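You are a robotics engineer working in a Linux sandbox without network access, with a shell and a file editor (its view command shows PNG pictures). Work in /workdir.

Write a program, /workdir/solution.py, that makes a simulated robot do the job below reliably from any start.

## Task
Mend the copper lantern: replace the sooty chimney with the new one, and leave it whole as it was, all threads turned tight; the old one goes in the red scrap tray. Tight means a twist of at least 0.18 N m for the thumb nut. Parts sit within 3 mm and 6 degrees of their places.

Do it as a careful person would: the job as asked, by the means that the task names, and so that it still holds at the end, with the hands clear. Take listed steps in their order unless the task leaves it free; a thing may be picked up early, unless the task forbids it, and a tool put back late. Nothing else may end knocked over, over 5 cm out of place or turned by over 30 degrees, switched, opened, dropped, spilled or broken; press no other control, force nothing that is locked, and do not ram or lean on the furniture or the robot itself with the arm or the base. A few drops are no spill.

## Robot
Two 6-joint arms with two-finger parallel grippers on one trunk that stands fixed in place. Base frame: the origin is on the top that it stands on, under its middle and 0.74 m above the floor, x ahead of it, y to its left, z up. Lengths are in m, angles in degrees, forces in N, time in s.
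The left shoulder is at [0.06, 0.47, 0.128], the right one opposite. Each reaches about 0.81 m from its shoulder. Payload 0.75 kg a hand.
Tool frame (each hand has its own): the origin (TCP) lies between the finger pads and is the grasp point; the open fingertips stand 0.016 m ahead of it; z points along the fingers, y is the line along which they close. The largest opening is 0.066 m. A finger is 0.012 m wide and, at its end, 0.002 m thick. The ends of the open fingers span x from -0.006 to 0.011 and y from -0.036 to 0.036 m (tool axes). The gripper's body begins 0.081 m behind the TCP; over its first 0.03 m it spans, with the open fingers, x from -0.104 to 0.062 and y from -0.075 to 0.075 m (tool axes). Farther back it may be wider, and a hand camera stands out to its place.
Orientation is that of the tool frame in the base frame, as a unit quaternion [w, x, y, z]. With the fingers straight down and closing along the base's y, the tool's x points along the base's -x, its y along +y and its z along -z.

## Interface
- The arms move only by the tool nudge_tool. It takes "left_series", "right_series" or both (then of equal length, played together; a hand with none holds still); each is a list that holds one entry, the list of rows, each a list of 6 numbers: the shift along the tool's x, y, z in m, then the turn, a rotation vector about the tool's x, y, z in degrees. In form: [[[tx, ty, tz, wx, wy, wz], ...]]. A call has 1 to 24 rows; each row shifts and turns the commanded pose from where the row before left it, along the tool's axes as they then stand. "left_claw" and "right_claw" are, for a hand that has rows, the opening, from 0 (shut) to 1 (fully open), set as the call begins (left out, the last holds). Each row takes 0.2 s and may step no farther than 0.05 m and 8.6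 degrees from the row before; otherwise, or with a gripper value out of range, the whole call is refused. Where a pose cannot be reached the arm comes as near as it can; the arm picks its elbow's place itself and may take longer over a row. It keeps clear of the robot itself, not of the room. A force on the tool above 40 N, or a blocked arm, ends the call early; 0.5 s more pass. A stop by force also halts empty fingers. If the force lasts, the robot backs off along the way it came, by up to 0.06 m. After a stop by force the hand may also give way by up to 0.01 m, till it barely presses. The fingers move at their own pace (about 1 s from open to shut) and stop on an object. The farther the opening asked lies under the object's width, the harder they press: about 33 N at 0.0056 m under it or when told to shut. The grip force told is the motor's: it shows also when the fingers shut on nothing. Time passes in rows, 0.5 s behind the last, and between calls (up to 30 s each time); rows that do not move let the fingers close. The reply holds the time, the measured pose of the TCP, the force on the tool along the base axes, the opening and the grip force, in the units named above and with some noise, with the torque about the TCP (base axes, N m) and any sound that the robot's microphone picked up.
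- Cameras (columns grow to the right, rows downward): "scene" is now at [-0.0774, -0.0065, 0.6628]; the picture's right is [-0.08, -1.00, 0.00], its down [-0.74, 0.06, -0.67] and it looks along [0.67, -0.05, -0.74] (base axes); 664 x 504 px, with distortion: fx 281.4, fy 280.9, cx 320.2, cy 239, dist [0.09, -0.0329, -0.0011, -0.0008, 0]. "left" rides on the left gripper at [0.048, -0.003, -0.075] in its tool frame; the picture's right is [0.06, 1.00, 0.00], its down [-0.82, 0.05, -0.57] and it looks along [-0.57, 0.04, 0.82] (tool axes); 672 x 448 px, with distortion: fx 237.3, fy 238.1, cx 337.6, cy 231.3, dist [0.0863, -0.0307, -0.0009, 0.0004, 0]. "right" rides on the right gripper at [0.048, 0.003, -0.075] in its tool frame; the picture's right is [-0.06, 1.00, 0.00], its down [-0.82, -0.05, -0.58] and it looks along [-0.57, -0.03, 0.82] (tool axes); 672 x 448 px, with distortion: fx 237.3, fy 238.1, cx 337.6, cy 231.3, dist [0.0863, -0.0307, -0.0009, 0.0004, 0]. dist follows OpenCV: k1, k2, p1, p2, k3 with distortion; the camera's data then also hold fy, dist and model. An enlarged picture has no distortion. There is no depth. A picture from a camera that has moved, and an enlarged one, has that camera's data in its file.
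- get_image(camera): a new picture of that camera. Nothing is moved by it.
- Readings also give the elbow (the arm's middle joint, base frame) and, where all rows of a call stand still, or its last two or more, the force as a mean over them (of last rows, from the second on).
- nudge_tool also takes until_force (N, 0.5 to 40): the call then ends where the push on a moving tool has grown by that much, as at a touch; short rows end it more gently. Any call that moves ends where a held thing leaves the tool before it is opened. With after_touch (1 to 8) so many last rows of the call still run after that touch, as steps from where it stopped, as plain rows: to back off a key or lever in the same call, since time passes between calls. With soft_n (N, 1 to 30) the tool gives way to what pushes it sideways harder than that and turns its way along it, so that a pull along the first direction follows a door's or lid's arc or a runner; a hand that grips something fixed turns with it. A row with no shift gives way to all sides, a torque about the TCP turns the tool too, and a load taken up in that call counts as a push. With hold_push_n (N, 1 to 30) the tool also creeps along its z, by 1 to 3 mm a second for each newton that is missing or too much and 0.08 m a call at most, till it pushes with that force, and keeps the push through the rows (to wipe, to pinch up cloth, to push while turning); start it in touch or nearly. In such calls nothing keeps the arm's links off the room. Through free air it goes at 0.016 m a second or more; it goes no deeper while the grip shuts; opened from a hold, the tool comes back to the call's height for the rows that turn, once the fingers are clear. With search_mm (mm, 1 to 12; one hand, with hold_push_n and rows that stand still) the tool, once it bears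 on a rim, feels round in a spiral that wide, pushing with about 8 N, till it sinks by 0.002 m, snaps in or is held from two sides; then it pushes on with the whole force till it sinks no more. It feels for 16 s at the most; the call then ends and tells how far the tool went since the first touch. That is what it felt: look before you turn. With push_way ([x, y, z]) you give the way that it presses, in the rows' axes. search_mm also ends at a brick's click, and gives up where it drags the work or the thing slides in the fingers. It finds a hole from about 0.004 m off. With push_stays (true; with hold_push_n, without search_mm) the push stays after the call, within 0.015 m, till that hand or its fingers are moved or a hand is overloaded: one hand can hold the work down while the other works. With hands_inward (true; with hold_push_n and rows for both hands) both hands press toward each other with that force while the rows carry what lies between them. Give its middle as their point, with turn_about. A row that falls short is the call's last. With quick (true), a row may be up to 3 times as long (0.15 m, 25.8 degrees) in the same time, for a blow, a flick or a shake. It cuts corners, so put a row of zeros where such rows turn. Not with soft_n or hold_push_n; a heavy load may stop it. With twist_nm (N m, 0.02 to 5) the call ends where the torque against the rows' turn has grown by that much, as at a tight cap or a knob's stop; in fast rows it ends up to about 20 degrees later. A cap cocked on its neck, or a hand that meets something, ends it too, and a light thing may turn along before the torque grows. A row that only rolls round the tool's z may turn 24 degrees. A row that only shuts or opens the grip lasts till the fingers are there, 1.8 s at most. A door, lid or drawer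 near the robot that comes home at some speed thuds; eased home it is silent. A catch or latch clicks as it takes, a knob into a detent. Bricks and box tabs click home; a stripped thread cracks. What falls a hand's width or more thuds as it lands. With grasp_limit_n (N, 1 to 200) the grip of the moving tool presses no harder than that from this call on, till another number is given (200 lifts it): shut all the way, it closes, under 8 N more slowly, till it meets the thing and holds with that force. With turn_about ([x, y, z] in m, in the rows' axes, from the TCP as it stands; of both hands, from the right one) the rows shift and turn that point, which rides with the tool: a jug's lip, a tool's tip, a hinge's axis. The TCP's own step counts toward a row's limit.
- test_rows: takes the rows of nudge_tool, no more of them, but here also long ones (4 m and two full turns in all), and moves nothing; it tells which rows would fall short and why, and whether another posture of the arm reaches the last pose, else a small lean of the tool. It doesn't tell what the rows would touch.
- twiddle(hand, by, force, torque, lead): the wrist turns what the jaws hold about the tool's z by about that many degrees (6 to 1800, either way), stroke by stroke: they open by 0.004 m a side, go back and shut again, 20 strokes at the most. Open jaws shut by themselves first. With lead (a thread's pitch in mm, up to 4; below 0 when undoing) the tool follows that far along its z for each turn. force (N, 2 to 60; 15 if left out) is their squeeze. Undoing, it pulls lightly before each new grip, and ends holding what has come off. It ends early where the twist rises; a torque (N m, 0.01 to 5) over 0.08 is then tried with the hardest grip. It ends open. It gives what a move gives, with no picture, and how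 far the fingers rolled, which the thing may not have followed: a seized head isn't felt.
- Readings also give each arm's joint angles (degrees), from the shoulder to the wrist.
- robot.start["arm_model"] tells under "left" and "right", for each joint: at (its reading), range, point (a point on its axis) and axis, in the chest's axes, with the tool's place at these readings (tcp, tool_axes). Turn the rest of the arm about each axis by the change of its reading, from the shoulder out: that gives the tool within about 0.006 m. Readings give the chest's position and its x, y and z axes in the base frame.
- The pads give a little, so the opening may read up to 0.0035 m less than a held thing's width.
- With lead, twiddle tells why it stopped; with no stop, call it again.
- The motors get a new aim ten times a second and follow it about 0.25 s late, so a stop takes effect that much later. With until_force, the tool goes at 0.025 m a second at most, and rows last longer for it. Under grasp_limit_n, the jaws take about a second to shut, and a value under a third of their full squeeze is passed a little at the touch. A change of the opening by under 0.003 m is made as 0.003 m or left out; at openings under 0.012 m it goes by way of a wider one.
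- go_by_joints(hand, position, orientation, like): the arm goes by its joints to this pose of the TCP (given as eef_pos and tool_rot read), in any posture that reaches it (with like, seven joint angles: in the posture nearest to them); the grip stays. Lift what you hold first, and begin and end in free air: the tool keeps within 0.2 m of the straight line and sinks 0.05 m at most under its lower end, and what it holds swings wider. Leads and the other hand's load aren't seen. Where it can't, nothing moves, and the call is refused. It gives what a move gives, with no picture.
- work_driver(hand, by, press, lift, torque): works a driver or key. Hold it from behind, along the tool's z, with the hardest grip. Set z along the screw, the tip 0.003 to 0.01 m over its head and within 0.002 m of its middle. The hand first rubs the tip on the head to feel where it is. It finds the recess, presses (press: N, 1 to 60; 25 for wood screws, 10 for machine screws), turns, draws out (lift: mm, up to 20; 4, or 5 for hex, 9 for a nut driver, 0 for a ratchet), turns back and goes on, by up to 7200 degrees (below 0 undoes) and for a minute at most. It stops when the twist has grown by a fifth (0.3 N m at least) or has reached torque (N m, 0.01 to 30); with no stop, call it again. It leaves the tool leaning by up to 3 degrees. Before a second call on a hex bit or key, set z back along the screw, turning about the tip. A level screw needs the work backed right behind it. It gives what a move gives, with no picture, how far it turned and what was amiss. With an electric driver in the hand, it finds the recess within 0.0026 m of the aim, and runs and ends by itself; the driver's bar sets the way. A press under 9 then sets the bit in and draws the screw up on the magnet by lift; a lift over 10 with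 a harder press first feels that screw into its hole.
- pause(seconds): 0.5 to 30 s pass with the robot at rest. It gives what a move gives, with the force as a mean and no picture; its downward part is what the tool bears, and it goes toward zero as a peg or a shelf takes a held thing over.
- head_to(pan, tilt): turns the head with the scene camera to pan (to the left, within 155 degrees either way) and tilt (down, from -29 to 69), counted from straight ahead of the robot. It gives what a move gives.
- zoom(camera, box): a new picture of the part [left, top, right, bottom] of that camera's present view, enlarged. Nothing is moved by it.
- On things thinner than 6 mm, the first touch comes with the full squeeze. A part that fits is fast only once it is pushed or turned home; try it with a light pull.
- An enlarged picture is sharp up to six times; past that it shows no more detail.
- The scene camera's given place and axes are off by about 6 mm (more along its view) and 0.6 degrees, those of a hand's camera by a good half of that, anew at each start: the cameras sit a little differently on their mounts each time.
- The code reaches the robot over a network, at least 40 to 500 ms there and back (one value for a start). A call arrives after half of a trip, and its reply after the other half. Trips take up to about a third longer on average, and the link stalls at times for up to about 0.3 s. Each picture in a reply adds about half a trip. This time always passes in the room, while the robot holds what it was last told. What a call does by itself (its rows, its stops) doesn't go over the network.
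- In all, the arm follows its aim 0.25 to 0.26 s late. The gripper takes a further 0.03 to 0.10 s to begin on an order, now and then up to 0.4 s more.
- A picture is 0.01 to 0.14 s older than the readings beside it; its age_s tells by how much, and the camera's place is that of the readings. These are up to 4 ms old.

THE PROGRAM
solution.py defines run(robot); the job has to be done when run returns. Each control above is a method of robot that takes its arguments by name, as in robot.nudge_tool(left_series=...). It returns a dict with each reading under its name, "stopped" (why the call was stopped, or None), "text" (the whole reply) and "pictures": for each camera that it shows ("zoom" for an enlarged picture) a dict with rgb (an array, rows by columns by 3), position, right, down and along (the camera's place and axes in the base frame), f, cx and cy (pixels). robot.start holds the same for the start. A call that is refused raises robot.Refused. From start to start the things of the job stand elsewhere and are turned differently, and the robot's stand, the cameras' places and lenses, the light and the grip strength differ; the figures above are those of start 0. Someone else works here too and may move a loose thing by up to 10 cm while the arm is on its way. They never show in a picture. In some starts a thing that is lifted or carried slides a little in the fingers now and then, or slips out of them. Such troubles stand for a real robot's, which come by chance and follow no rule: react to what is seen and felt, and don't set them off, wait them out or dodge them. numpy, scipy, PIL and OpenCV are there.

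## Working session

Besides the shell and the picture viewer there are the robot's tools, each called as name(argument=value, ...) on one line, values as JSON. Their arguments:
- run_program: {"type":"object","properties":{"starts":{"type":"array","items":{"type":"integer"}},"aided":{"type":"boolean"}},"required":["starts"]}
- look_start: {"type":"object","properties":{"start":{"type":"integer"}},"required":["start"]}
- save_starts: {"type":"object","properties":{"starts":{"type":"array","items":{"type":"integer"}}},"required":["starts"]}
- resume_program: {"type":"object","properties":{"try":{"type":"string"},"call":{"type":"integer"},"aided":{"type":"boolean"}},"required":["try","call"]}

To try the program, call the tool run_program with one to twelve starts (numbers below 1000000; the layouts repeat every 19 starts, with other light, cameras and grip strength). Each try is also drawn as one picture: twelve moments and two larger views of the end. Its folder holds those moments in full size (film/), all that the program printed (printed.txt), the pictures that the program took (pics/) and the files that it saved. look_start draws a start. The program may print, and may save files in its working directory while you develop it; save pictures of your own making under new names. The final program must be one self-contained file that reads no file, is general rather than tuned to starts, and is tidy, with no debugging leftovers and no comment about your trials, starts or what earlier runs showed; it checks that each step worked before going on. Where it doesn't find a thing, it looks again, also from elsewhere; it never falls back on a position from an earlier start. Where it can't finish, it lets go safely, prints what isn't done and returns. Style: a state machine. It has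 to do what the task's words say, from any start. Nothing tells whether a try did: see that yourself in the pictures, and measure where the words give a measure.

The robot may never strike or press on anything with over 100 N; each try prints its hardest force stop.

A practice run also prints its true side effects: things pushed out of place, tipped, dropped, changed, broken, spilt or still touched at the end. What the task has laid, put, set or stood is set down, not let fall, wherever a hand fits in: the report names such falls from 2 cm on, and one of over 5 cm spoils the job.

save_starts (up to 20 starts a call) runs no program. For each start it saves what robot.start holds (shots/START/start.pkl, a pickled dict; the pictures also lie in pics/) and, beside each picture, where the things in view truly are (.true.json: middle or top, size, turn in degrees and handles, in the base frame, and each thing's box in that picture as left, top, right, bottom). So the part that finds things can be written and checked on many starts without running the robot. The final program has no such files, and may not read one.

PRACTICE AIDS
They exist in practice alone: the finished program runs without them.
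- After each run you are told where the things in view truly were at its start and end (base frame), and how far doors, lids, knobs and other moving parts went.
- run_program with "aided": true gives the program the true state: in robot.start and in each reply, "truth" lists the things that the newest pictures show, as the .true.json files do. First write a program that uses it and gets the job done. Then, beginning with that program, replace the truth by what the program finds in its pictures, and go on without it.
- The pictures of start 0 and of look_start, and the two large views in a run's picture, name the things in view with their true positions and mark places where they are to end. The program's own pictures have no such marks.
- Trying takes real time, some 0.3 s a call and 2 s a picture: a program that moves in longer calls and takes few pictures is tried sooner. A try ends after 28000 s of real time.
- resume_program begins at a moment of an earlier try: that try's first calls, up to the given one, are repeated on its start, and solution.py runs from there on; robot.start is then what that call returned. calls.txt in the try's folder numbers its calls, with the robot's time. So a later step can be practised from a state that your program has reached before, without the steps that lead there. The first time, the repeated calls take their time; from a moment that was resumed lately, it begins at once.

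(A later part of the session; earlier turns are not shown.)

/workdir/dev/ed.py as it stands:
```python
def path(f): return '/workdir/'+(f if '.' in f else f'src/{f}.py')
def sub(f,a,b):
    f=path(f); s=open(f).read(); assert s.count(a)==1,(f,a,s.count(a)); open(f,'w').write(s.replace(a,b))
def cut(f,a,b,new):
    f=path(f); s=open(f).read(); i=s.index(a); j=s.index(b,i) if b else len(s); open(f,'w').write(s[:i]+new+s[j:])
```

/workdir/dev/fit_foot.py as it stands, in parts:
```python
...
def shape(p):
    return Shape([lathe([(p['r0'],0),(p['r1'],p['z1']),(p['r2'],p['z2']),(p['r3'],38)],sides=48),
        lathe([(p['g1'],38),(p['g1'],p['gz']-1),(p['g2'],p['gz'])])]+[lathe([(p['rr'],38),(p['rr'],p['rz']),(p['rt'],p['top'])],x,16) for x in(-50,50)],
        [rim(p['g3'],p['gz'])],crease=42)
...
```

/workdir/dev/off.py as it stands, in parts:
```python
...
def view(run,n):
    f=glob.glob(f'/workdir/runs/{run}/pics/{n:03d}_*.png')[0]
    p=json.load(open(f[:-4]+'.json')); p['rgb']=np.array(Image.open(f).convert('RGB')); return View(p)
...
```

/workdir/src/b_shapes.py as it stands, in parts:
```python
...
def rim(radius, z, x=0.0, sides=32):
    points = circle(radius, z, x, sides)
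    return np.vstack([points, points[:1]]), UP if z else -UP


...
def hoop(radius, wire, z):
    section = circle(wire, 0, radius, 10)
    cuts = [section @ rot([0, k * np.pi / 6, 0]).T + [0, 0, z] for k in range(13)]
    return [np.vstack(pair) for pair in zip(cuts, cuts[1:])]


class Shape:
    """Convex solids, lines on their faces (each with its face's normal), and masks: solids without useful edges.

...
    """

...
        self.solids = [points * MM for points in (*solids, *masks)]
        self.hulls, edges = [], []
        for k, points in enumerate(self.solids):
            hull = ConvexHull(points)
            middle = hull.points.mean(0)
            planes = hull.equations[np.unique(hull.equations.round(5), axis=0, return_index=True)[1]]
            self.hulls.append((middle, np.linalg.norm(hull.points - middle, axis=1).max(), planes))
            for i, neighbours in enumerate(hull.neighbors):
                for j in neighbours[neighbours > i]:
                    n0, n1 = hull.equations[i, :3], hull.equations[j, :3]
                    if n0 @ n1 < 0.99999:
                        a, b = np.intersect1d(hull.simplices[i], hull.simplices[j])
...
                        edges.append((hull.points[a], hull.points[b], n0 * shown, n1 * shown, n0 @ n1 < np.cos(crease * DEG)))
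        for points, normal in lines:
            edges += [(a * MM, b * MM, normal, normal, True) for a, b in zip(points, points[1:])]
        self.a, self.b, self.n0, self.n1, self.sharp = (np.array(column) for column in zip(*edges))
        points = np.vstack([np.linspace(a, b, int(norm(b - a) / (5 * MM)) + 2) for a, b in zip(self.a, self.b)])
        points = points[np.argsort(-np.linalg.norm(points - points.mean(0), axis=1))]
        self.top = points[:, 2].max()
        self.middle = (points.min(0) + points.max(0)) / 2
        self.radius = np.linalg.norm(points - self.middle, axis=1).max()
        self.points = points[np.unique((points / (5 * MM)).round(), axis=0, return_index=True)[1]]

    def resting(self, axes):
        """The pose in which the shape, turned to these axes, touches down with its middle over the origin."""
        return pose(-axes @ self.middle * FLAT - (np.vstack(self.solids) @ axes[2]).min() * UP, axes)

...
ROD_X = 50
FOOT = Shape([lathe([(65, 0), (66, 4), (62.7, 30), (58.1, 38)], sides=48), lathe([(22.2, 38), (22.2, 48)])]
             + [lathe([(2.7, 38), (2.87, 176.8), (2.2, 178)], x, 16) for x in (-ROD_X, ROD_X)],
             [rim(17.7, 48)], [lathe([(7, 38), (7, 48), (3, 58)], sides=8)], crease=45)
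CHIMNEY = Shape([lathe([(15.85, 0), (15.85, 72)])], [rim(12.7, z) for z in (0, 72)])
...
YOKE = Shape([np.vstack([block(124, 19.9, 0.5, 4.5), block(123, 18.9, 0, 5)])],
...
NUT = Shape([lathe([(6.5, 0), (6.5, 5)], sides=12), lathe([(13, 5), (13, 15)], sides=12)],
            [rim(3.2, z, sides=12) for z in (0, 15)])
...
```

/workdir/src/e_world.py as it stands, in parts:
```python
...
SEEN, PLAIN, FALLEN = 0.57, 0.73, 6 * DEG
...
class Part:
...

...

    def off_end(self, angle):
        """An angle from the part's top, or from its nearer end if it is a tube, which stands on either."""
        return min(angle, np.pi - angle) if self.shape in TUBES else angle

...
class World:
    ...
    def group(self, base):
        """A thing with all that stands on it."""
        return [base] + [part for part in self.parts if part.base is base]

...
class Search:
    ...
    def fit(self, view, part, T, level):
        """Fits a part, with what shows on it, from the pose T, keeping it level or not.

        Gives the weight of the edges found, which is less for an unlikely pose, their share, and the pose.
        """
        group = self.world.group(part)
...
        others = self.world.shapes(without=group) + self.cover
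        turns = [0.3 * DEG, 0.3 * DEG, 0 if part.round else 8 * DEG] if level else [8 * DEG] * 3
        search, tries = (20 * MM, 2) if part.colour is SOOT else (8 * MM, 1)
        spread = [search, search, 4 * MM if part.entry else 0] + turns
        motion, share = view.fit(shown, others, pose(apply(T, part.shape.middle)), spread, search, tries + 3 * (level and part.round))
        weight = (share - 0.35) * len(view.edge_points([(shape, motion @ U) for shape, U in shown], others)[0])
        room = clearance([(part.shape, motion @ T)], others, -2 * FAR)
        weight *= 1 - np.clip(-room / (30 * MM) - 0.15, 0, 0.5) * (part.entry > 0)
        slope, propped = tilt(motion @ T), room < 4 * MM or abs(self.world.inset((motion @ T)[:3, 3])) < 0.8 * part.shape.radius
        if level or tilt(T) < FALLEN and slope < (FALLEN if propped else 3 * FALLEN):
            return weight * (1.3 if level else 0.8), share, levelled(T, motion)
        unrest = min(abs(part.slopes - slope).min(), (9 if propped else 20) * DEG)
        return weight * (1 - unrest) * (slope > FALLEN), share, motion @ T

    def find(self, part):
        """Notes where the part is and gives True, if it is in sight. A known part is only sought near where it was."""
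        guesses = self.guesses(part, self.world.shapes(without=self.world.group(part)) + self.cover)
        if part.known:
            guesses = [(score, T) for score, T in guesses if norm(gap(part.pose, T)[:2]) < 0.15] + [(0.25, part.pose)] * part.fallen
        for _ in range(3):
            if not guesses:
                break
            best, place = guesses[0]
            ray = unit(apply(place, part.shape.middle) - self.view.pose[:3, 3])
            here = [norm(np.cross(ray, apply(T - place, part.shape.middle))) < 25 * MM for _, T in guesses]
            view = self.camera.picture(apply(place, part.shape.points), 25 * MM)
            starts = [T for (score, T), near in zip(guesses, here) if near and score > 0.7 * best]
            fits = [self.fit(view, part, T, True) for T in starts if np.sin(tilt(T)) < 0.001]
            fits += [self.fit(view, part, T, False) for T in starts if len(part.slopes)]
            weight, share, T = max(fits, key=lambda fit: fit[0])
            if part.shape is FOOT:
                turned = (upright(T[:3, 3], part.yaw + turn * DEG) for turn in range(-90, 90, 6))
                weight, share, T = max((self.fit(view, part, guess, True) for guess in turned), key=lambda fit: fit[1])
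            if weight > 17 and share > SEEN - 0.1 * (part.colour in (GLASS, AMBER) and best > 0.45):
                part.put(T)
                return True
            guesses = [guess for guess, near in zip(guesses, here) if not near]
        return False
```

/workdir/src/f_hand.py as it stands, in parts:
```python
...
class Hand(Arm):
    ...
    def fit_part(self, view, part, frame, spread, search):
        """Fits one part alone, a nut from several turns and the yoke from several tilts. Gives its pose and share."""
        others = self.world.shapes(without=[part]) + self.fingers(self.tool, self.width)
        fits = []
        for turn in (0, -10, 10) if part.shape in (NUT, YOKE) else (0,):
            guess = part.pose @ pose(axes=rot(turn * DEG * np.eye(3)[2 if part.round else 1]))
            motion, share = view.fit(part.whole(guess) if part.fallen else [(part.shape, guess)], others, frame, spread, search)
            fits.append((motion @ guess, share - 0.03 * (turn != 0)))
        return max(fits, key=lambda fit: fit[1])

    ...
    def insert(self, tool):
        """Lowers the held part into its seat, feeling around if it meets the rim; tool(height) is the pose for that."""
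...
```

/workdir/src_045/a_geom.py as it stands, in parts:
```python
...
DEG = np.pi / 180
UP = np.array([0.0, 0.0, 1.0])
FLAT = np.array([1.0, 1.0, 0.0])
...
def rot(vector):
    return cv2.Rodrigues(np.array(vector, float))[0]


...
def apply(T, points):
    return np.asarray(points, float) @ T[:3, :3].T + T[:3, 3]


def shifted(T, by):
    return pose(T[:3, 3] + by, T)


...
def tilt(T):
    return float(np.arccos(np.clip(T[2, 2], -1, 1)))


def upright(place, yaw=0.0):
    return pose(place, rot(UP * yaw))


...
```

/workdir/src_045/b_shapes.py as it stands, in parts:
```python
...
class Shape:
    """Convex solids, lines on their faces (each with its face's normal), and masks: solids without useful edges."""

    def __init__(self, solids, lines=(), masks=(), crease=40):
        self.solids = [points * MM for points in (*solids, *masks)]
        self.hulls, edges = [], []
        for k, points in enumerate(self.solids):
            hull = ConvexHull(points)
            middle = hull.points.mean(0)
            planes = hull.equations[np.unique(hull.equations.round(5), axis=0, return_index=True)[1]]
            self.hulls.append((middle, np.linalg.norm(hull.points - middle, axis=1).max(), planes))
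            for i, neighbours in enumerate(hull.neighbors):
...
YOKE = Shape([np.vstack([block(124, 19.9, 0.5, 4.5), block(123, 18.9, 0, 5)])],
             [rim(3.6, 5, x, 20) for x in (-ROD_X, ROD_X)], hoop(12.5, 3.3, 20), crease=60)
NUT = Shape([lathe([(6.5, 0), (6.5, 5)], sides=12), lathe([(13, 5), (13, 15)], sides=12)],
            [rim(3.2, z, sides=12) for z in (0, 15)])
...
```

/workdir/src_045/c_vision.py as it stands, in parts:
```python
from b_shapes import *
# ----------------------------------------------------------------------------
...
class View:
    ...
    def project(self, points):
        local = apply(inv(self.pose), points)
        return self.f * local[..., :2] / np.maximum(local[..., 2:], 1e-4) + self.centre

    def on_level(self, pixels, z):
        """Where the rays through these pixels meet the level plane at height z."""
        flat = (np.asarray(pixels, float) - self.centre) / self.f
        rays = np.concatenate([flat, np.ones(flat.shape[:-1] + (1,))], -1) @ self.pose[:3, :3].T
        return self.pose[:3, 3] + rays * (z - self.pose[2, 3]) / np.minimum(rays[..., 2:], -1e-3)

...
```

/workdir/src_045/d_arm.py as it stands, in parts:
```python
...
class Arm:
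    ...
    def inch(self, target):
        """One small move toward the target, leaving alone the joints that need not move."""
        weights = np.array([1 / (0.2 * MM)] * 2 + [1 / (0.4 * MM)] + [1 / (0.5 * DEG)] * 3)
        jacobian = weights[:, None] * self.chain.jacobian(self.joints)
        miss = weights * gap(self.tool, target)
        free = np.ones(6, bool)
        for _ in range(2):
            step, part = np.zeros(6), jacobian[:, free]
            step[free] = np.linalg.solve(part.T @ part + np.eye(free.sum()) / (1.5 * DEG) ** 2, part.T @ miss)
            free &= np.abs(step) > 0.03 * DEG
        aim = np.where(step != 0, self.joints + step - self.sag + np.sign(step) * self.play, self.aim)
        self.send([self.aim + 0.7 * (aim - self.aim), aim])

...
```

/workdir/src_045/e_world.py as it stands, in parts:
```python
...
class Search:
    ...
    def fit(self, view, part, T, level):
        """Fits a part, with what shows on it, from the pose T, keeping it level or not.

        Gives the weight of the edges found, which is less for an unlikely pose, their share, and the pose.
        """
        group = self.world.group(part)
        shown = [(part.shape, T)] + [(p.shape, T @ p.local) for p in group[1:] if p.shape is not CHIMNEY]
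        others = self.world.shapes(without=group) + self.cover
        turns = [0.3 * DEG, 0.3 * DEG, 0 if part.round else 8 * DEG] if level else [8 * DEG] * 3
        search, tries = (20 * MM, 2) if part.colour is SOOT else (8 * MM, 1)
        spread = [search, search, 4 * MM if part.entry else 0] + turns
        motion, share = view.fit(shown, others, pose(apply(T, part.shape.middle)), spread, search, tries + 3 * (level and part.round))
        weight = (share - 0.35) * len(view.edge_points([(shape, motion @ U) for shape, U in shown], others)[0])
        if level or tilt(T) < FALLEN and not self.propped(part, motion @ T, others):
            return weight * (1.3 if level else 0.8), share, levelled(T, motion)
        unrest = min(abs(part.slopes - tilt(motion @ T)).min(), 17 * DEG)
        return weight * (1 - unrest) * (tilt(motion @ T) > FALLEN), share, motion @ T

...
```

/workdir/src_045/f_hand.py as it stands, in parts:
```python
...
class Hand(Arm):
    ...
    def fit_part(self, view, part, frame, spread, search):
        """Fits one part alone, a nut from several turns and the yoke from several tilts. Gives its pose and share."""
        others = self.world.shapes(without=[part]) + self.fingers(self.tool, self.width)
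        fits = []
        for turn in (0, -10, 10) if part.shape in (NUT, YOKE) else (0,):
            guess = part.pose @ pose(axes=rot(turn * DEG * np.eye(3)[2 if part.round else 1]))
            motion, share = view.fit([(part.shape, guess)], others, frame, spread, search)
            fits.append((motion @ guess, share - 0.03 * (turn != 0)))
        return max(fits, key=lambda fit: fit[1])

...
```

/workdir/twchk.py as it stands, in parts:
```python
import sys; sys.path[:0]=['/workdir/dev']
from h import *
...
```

View /workdir/v/c.png

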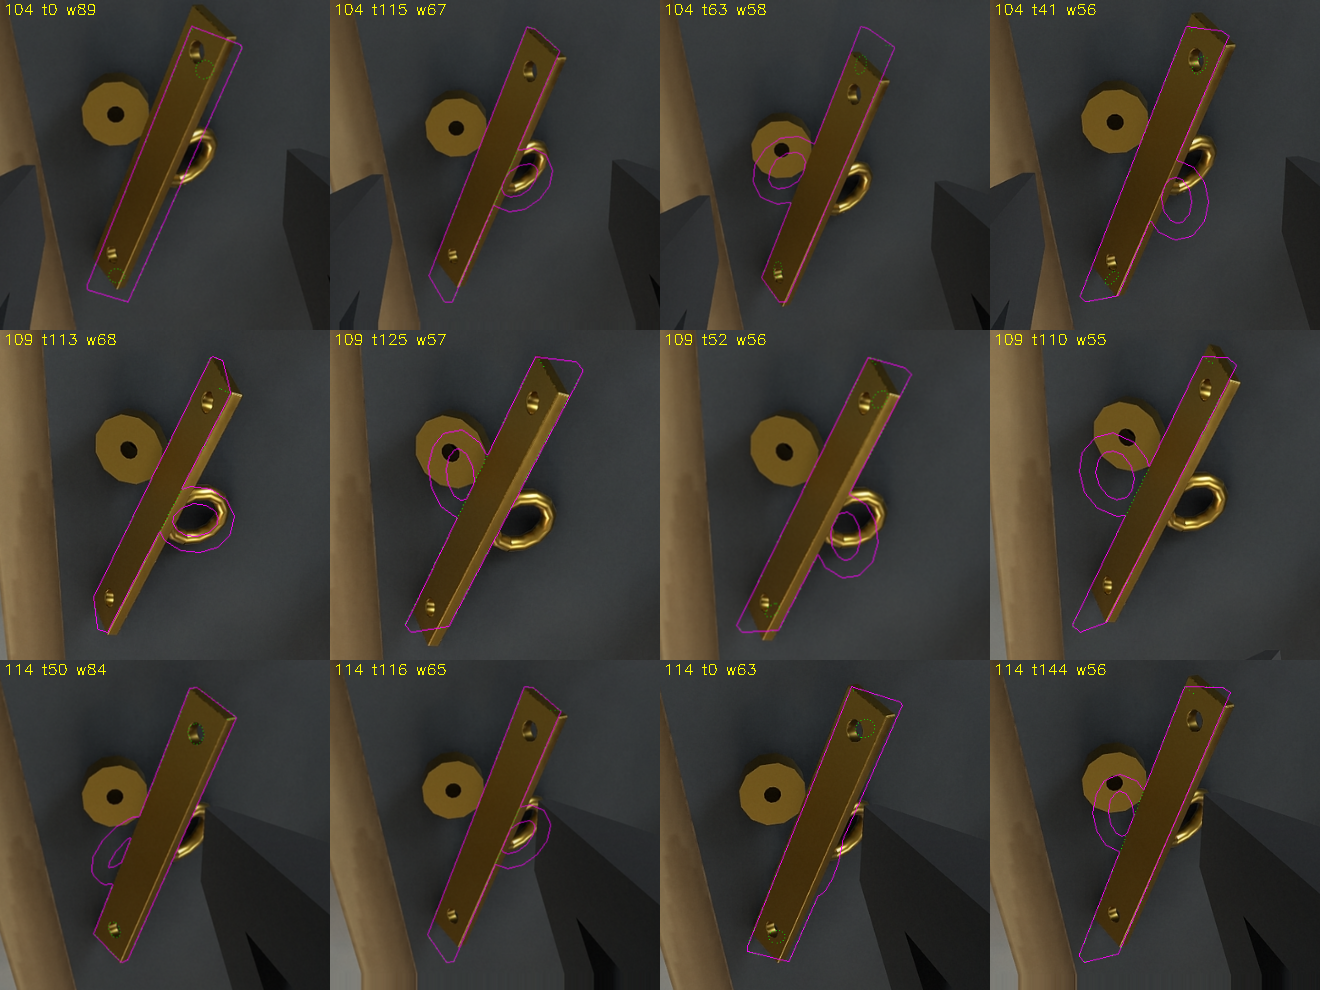

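```bash
cd /workdir; git status >/dev/null 2>&1; grep -n "RING" src/*.py | head -3; cat > /tmp/e2.py <<'E'
import sys; sys.path.insert(0,'/workdir/dev')
from ed import *
sub('b_shapes','''    """Convex solids, lines on their faces (each with its face's normal), and masks: solids without useful edges."""

    def __init__(self, solids, lines=(), masks=(), crease=40):''','''    """Convex solids, lines on their faces (each with its face's normal), and masks: solids without useful edges.

    An edge that bends by more than crease degrees shows as a line; if by more than seam, it is where two solids join.
    """

    def __init__(self, solids, lines=(), masks=(), crease=40, seam=180):''')
sub('b_shapes','shown = k < len(solids)','shown = k < len(solids) and n0 @ n1 > np.cos(seam * DEG)')
sub('b_shapes','''             [rim(3.6, 5, x, 20) for x in (-ROD_X, ROD_X)], hoop(12.5, 3.3, 20), crease=60)
''','''             [rim(3.6, z, x, 20) for x in (-ROD_X, ROD_X) for z in (0, 5)], hoop(12.5, 3.3, 20), crease=60)
YOKE_RING = Shape(hoop(12.5, 3.3, 20), seam=40)
''')
sub('e_world','''        shown = [(part.shape, T)] + [(p.shape, T @ p.local) for p in group[1:] if p.shape is not CHIMNEY]
''','''        shown = part.whole(T) + [(p.shape, T @ p.local) for p in group[1:] if p.shape is not CHIMNEY]
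''')
sub('e_world','''    def off_end(self, angle):''','''    def whole(self, T):
        """The part in that pose as a list of (shape, pose), with all edges that tell which way up it is."""
        return [(self.shape, T)] + [(YOKE_RING, T)] * (self.shape is YOKE)

    def off_end(self, angle):''')
sub('f_hand','''view.fit([(part.shape, guess)], others, frame, spread, search)
            fits.append((motion @ guess, share - 0.03''','''view.fit(part.whole(guess) if part.fallen else [(part.shape, guess)], others, frame, spread, search)
            fits.append((motion @ guess, share - 0.03''')
E
grep -q YOKE_RING src/b_shapes.py || python /tmp/e2.py; python dev/hy2.py set42 104 109 114
```

```text
104 hand [(array([ 333., -198.,   21.]), 127.0)] 30
   w 82 share 0.63 tilt 0 from 0 match 0.75 low 10 room 6 [ 355. -194.   28.]
   w 74 share 0.72 tilt 116 from 105 match 0.74 low 6 room 3 [ 343. -190.   16.]
   w 47 share 0.58 tilt 40 from 30 match 0.73 low 2 room 2 [ 343. -193.   27.]
   w 46 share 0.56 tilt 63 from 55 match 0.69 low 11 room -1 [ 344. -219.   29.]
109 hand [(array([ 333., -198.,   21.]), 127.0)] 46
   w 74 share 0.74 tilt 114 from 105 match 0.72 low -1 room 3 [ 344. -191.   14.]
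   w 64 share 0.68 tilt 50 from 55 match 0.64 low 5 room 3 [ 355. -212.   33.]
   w 56 share 0.70 tilt 126 from 130 match 0.63 low 10 room -5 [ 346. -216.   21.]
   w 53 share 0.63 tilt 52 from 55 match 0.61 low 2 room 3 [ 339. -193.   29.]
114 hand [(array([ 333., -198.,   21.]), 127.0)] 25
   w 66 share 0.83 tilt 120 from 105 match 0.59 low -2 room -5 [ 342. -187.    9.]
   w 57 share 0.59 tilt 0 from 0 match 0.56 low 10 room -5 [ 348. -195.   28.]
   w 57 share 0.68 tilt 60 from 55 match 0.58 low -2 room -5 [ 353. -211.   21.]
   w 49 share 0.68 tilt 34 from 30 match 0.57 low -3 room -5 [ 354. -203.   22.]
```

View /workdir/v/c.png

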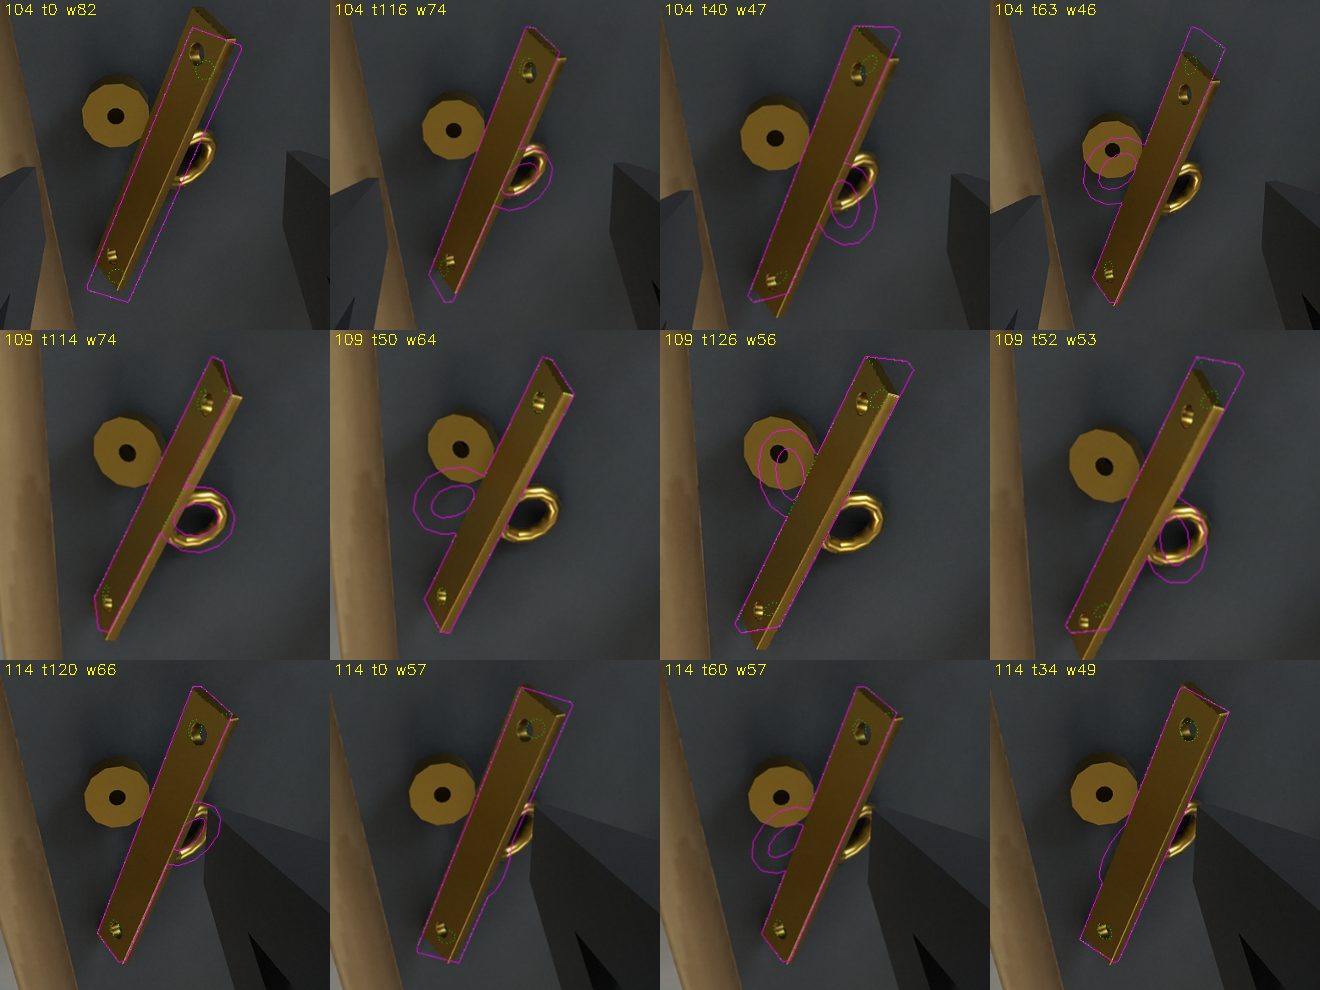

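```bash
cd /workdir; sed -n '/    def fit(self, view, part, T, level)/,$p' src/e_world.py; cat > /tmp/e3.py <<'E'
import sys; sys.path.insert(0,'/workdir/dev')
from ed import *
sub('e_world','''            weight, share, T = max(fits, key=lambda fit: fit[0])
            if part.shape is FOOT:''','''            for _ in range(2):
                tipped = [T for _, _, T in sorted(fits, key=lambda fit: -fit[0])[:4] if tilt(T) > FALLEN]
                fits += [self.fit(view, part, guess, False) for T in tipped[:1] for guess in self.rocked(view, part, T)]
            weight, share, T = max(fits, key=lambda fit: fit[0])
            if part.shape is FOOT:''')
sub('e_world','''    def find(self, part):''','''    def rocked(self, view, part, T):
        """Poses tipped a little from T, each moved along the line of sight until it rests on what is below."""
        middle = apply(T, part.shape.middle)
        level = self.world.level(middle)
        for tip in ((0, 0, 0), (12, 0, 0), (-12, 0, 0), (0, 8, 0), (0, -8, 0)):
            rest = shifted(part.shape.resting(T[:3, :3] @ rot(np.radians(tip))), level * UP)
            yield shifted(rest, view.on_level(view.project(middle), apply(rest, part.shape.middle)[2]) * FLAT)

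    def find(self, part):''')
E
grep -q rocked src/e_world.py || python /tmp/e3.py; python dev/hy2.py set42 104 109 114 111
```

```text
    def fit(self, view, part, T, level):
        """Fits a part, with what shows on it, from the pose T, keeping it level or not.

        Gives the weight of the edges found, which is less for an unlikely pose, their share, and the pose.
        """
        group = self.world.group(part)
        shown = part.whole(T) + [(p.shape, T @ p.local) for p in group[1:] if p.shape is not CHIMNEY]
        others = self.world.shapes(without=group) + self.cover
        turns = [0.3 * DEG, 0.3 * DEG, 0 if part.round else 8 * DEG] if level else [8 * DEG] * 3
        search, tries = (20 * MM, 2) if part.colour is SOOT else (8 * MM, 1)
        spread = [search, search, 4 * MM if part.entry else 0] + turns
        motion, share = view.fit(shown, others, pose(apply(T, part.shape.middle)), spread, search, tries + 3 * (level and part.round))
        weight = (share - 0.35) * len(view.edge_points([(shape, motion @ U) for shape, U in shown], others)[0])
        room = clearance([(part.shape, motion @ T)], others, -2 * FAR)
        weight *= 1 - np.clip(-room / (30 * MM) - 0.15, 0, 0.5) * (part.entry > 0)
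        slope, propped = tilt(motion @ T), room < 4 * MM or abs(self.world.inset((motion @ T)[:3, 3])) < 0.8 * part.shape.radius
        if level or tilt(T) < FALLEN and slope < (FALLEN if propped else 3 * FALLEN):
            return weight * (1.3 if level else 0.8), share, levelled(T, motion)
        unrest = min(abs(part.slopes - slope).min(), (9 if propped else 20) * DEG)
        return weight * (1 - unrest) * (slope > FALLEN), share, motion @ T

    def find(self, part):
        """Notes where the part is and gives True, if it is in sight. A known part is only sought near where it was."""
        guesses = self.guesses(part, self.world.shapes(without=self.world.group(part)) + self.cover)
        if part.known:
            guesses = [(score, T) for score, T in guesses if norm(gap(part.pose, T)[:2]) < 0.15] + [(0.25, part.pose)] * part.fallen
        for _ in range(3):
            if not guesses:
                break
            best, place = guesses[0]
            ray = unit(apply(place, part.shape.middle) - self.view.pose[:3, 3])
            here = [norm(np.cross(ray, apply(T - place, part.shape.middle))) < 25 * MM for _, T in guesses]
            view = self.camera.picture(apply(place, part.shape.points), 25 * MM)
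            starts = [T for (score, T), near in zip(guesses, here) if near and score > 0.7 * best]
            fits = [self.fit(view, part, T, True) for T in starts if np.sin(tilt(T)) < 0.001]
            fits += [self.fit(view, part, T, False) for T in starts if len(part.slopes)]
            weight, share, T = max(fits, key=lambda fit: fit[0])
            if part.shape is FOOT:
                turned = (upright(T[:3, 3], part.yaw + turn * DEG) for turn in range(-90, 90, 6))
                weight, share, T = max((self.fit(view, part, guess, True) for guess in turned), key=lambda fit: fit[1])
            if weight > 17 and share > SEEN - 0.1 * (part.colour in (GLASS, AMBER) and best > 0.45):
                part.put(T)
                return True
            guesses = [guess for guess, near in zip(guesses, here) if not near]
        return False
104 hand [(array([ 333., -198.,   21.]), 127.0)] 40
   w 99 share 0.89 tilt 130 from 130 match 0.73 low 4 room 2 [ 340. -193.   17.]
   w 82 share 0.63 tilt 0 from 0 match 0.75 low 10 room 6 [ 355. -194.   28.]
   w 74 share 0.72 tilt 116 from 116 match 0.74 low 8 room 3 [ 343. -191.   17.]
   w 47 share 0.58 tilt 40 from 30 match 0.73 low 2 room 2 [ 343. -193.   27.]
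109 hand [(array([ 333., -198.,   21.]), 127.0)] 56
   w 90 share 0.84 tilt 128 from 130 match 0.68 low 7 room 3 [ 342. -192.   20.]
   w 75 share 0.73 tilt 112 from 102 match 0.71 low 7 room 4 [ 339. -192.   29.]
   w 64 share 0.68 tilt 50 from 55 match 0.64 low 5 room 3 [ 355. -212.   33.]
   w 56 share 0.70 tilt 126 from 130 match 0.63 low 10 room -5 [ 346. -216.   21.]
114 hand [(array([ 333., -198.,   21.]), 127.0)] 35
   w 91 share 0.94 tilt 128 from 131 match 0.54 low 10 room -4 [ 337. -194.   22.]
   w 59 share 0.75 tilt 114 from 126 match 0.57 low 2 room -4 [ 334. -194.   24.]
   w 57 share 0.59 tilt 0 from 0 match 0.56 low 10 room -5 [ 348. -195.   28.]
   w 57 share 0.68 tilt 60 from 55 match 0.58 low -2 room -5 [ 353. -211.   21.]
111 hand [(array([ 333., -198.,   21.]), 127.0)] 55
   w 92 share 0.85 tilt 128 from 130 match 0.70 low 8 room 4 [ 341. -191.   20.]
   w 73 share 0.73 tilt 112 from 114 match 0.72 low 3 room 3 [ 340. -191.   23.]
   w 62 share 0.67 tilt 50 from 55 match 0.66 low 5 room 3 [ 355. -211.   33.]
   w 58 share 0.71 tilt 126 from 130 match 0.64 low 10 room -5 [ 346. -215.   22.]
```

```bash
cd /workdir; cat > /tmp/e4.py <<'E'
import sys; sys.path.insert(0,'/workdir/dev')
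from ed import *
cut('e_world','            starts = [T for (score, T), near in zip(guesses, here)','            if weight > 17','''            weight, share, T = self.best_fit(view, part, [T for (score, T), near in zip(guesses, here) if near and score > 0.7 * best])
''')
sub('e_world','''    def find(self, part):''','''    def best_fit(self, view, part, starts):
        """The best fit from these poses, and from others around the best so far."""
        fits = [self.fit(view, part, T, True) for T in starts if np.sin(tilt(T)) < 0.001]
        if part.shape is FOOT:
            place = max(fits, key=lambda fit: fit[0])[2][:3, 3]
            return max((self.fit(view, part, upright(place, part.yaw + turn * DEG), True) for turn in range(-90, 90, 6)), key=lambda fit: fit[1])
        fits += [self.fit(view, part, T, False) for T in starts if len(part.slopes)]
        for _ in range(2):
            tipped = [T for _, _, T in sorted(fits, key=lambda fit: -fit[0])[:4] if tilt(T) > FALLEN]
            fits += [self.fit(view, part, guess, False) for T in tipped[:1] for guess in self.rocked(view, part, T)]
        return max(fits, key=lambda fit: fit[0])

    def find(self, part):''')
E
grep -q best_fit src/e_world.py || python /tmp/e4.py
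cat > /tmp/cmp.sh <<'E'
cd /workdir
for s in 42 38 37; do python dev/evs.py set$s > v/new$s.txt 2>&1; done
mv src src_new; cp -r src_045 src
for s in 38 37; do python dev/evs.py set$s > v/base$s.txt 2>&1; done
rm -r src; mv src_new src; echo done
E
nproc; bash /tmp/cmp.sh
```

```text
2
done
```

```bash
cd /workdir; ls -d src*; grep -c best_fit src/e_world.py; for s in 42 38 37; do echo "== $s"; python - <<E
import re
def L(f): return {l.split()[0]:l.strip() for l in open(f) if l.startswith('#')}
a,b=L('v/base$s.txt'),L('v/new$s.txt')
print('bad before',len(a),'after',len(b))
for k in b:
    if k not in a: print(' NEW',b[k][:120])
print([l.strip() for l in open('v/new$s.txt') if not l.startswith('#')][-14:])
E
done
```

```text
src
src_022
src_029
src_031
src_032
src_035
src_036
src_037
src_038
src_039
src_042
src_044
src_045
2
== 42
bad before 63 after 37
 NEW #157# 2s139 o164 hand globe wrong got 41 true 0 d 34 dz -30
["cowl hand {'ok': 16, 'absent': 10, 'none': 1} cpu 7.9 22.5", "cowl head {'ok': 9, 'wrong': 1} cpu 5.0 8.0", "globe hand {'ok': 7, 'none': 8, 'absent': 3, 'wrong': 2} cpu 3.3 8.4", "globe head {'ok': 7, 'absent': 1, 'wrong': 2} cpu 2.3 3.7", "new chimney hand {'ok': 9} cpu 1.5 3.1", "new chimney head {'ok': 21} cpu 1.1 1.6", "sooty chimney hand {'ok': 1} cpu 2.0 2.0", "sooty chimney head {'ok': 8} cpu 2.1 4.7", "thumb nut hand {'ok': 13, 'absent': 6, 'none': 2} cpu 2.4 3.3", "thumb nut head {'ok': 30, 'absent': 1} cpu 2.3 4.3", "yoke hand {'ok': 5} cpu 3.8 5.2", "yoke head {'ok': 12} cpu 1.9 3.9"]
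== 38
bad before 0 after 0
== 37
bad before 0 after 0
```

```bash
cd /workdir; grep "^#" v/new42.txt | cut -c1-100 | grep -v "globe"; V=1 python dev/evs.py set42 "#29#,#30#,#31#,#38#,#43#,#121#,#122#,#123#,#126#,#127#,#129#,#113#" >/dev/null; grep -n "def sheet" -A8 dev/dv.py
```

```text
#29# 2s131 o63 hand cowl absent got 110 true 38 d 516 dz 0
#30# 2s131 o64 hand cowl absent got 115 true 38 d 520 dz -3
#31# 2s131 o65 hand cowl absent got 116 true 38 d 519 dz -3
#35# 2s131 o97 hand cowl absent got 114 true 38 d 512 dz 3
#38# 2s131 o123 hand cowl absent got 115 true 38 d 521 dz -4
#43# 2s131 o167 hand cowl none [([455, -172, 29], 38)]
#45# 2s131 o172 hand cowl absent got 115 true 38 d 517 dz -2
#49# 2s131 o231 hand cowl absent got 112 true 38 d 515 dz -2
#50# 2s131 o238 hand cowl absent got 114 true 38 d 517 dz -3
#56# 2s131 o281 hand cowl absent got 113 true 38 d 514 dz -0
#78# 2s133 o133 hand cowl absent got 160 true 110 d 1855 dz 739
#113# 2s136 o135 head thumb nut absent got 180 true 0 d 36 dz -0
#121# 2s137 o56 hand thumb nut absent got 56 true 0 d 278 dz 2
#122# 2s137 o58 hand thumb nut absent got 58 true 0 d 291 dz 4
#123# 2s137 o60 hand thumb nut absent got 38 true 0 d 386 dz 3
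#126# 2s137 o70 hand thumb nut none [([60, -355, 10], 38), ([325, -219, 18], 0)]
#127# 2s137 o71 hand thumb nut absent got 56 true 0 d 285 dz 3
#129# 2s137 o83 hand thumb nut none [([60, -355, 10], 38), ([325, -219, 18], 0)]
#130# 2s137 o84 hand thumb nut absent got 36 true 0 d 390 dz 1
#131# 2s137 o111 hand thumb nut absent got 56 true 0 d 279 dz 3
#141# 2s139 o80 head cowl wrong got 27 true 177 d 4 dz 7
14:def sheet(ims,cols=2,sc=1,fn='/workdir/v/a.png'):
15-    ims=[cv2.resize(i,None,fx=sc,fy=sc,interpolation=cv2.INTER_AREA) if sc!=1 else i for i in ims]
16-    h=max(i.shape[0] for i in ims); w=max(i.shape[1] for i in ims)
17-    W=np.zeros((h*((len(ims)+cols-1)//cols),w*cols,3),np.uint8)
18-    for k,i in enumerate(ims): W[h*(k//cols):h*(k//cols)+i.shape[0],w*(k%cols):w*(k%cols)+i.shape[1]]=i
19-    Image.fromarray(W).save(fn)
20-import pickle,glob
21-def views(run):
22-    run=glob.glob(f'/workdir/runs/{run}*')[0]; f=open(run+'/views.pkl','rb'); V={}
```

View /workdir/v/a.png

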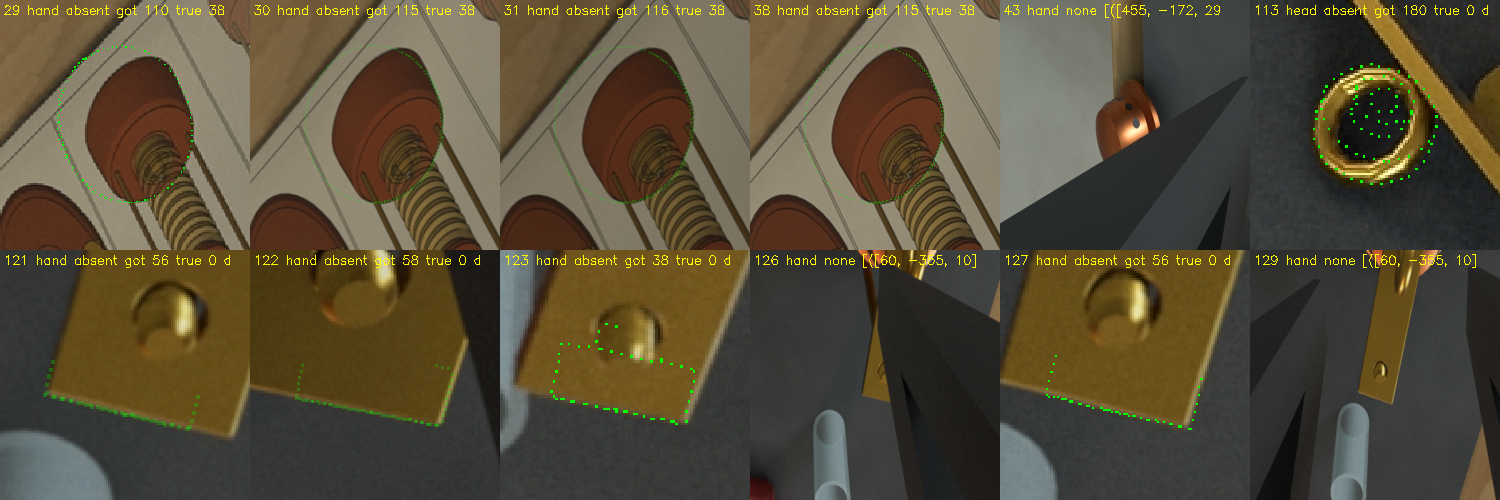

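```bash
cd /workdir && ls && wc -l src/*.py && diff -rq src src_045
```

```text
build.py
built_040.py
built_044.py
built_045.py
dev
from178.py
full.py
gr.sh
gremlin.py
gremlin2.py
gremlin3.py
hyst.py
ins.sh
last.sh
lg.sh
mont.py
ov.sh
pics
pk.sh
runs
shots
solution.py
src
src_022
src_029
src_031
src_032
src_035
src_036
src_037
src_038
src_039
src_042
src_044
src_045
start0
t.py
tab.py
tr.sh
tw.sh
twchk.py
v
yk.sh
yoke_test.py
    92 src/a_geom.py
   133 src/b_shapes.py
   194 src/c_vision.py
   234 src/d_arm.py
   298 src/e_world.py
   674 src/f_hand.py
   485 src/g_job.py
  2110 total
Files src/__pycache__/d_arm.cpython-313.pyc and src_045/__pycache__/d_arm.cpython-313.pyc differ
Files src/__pycache__/f_hand.cpython-313.pyc and src_045/__pycache__/f_hand.cpython-313.pyc differ
Files src/__pycache__/g_job.cpython-313.pyc and src_045/__pycache__/g_job.cpython-313.pyc differ
Files src/b_shapes.py and src_045/b_shapes.py differ
Files src/e_world.py and src_045/e_world.py differ
Files src/f_hand.py and src_045/f_hand.py differ
```

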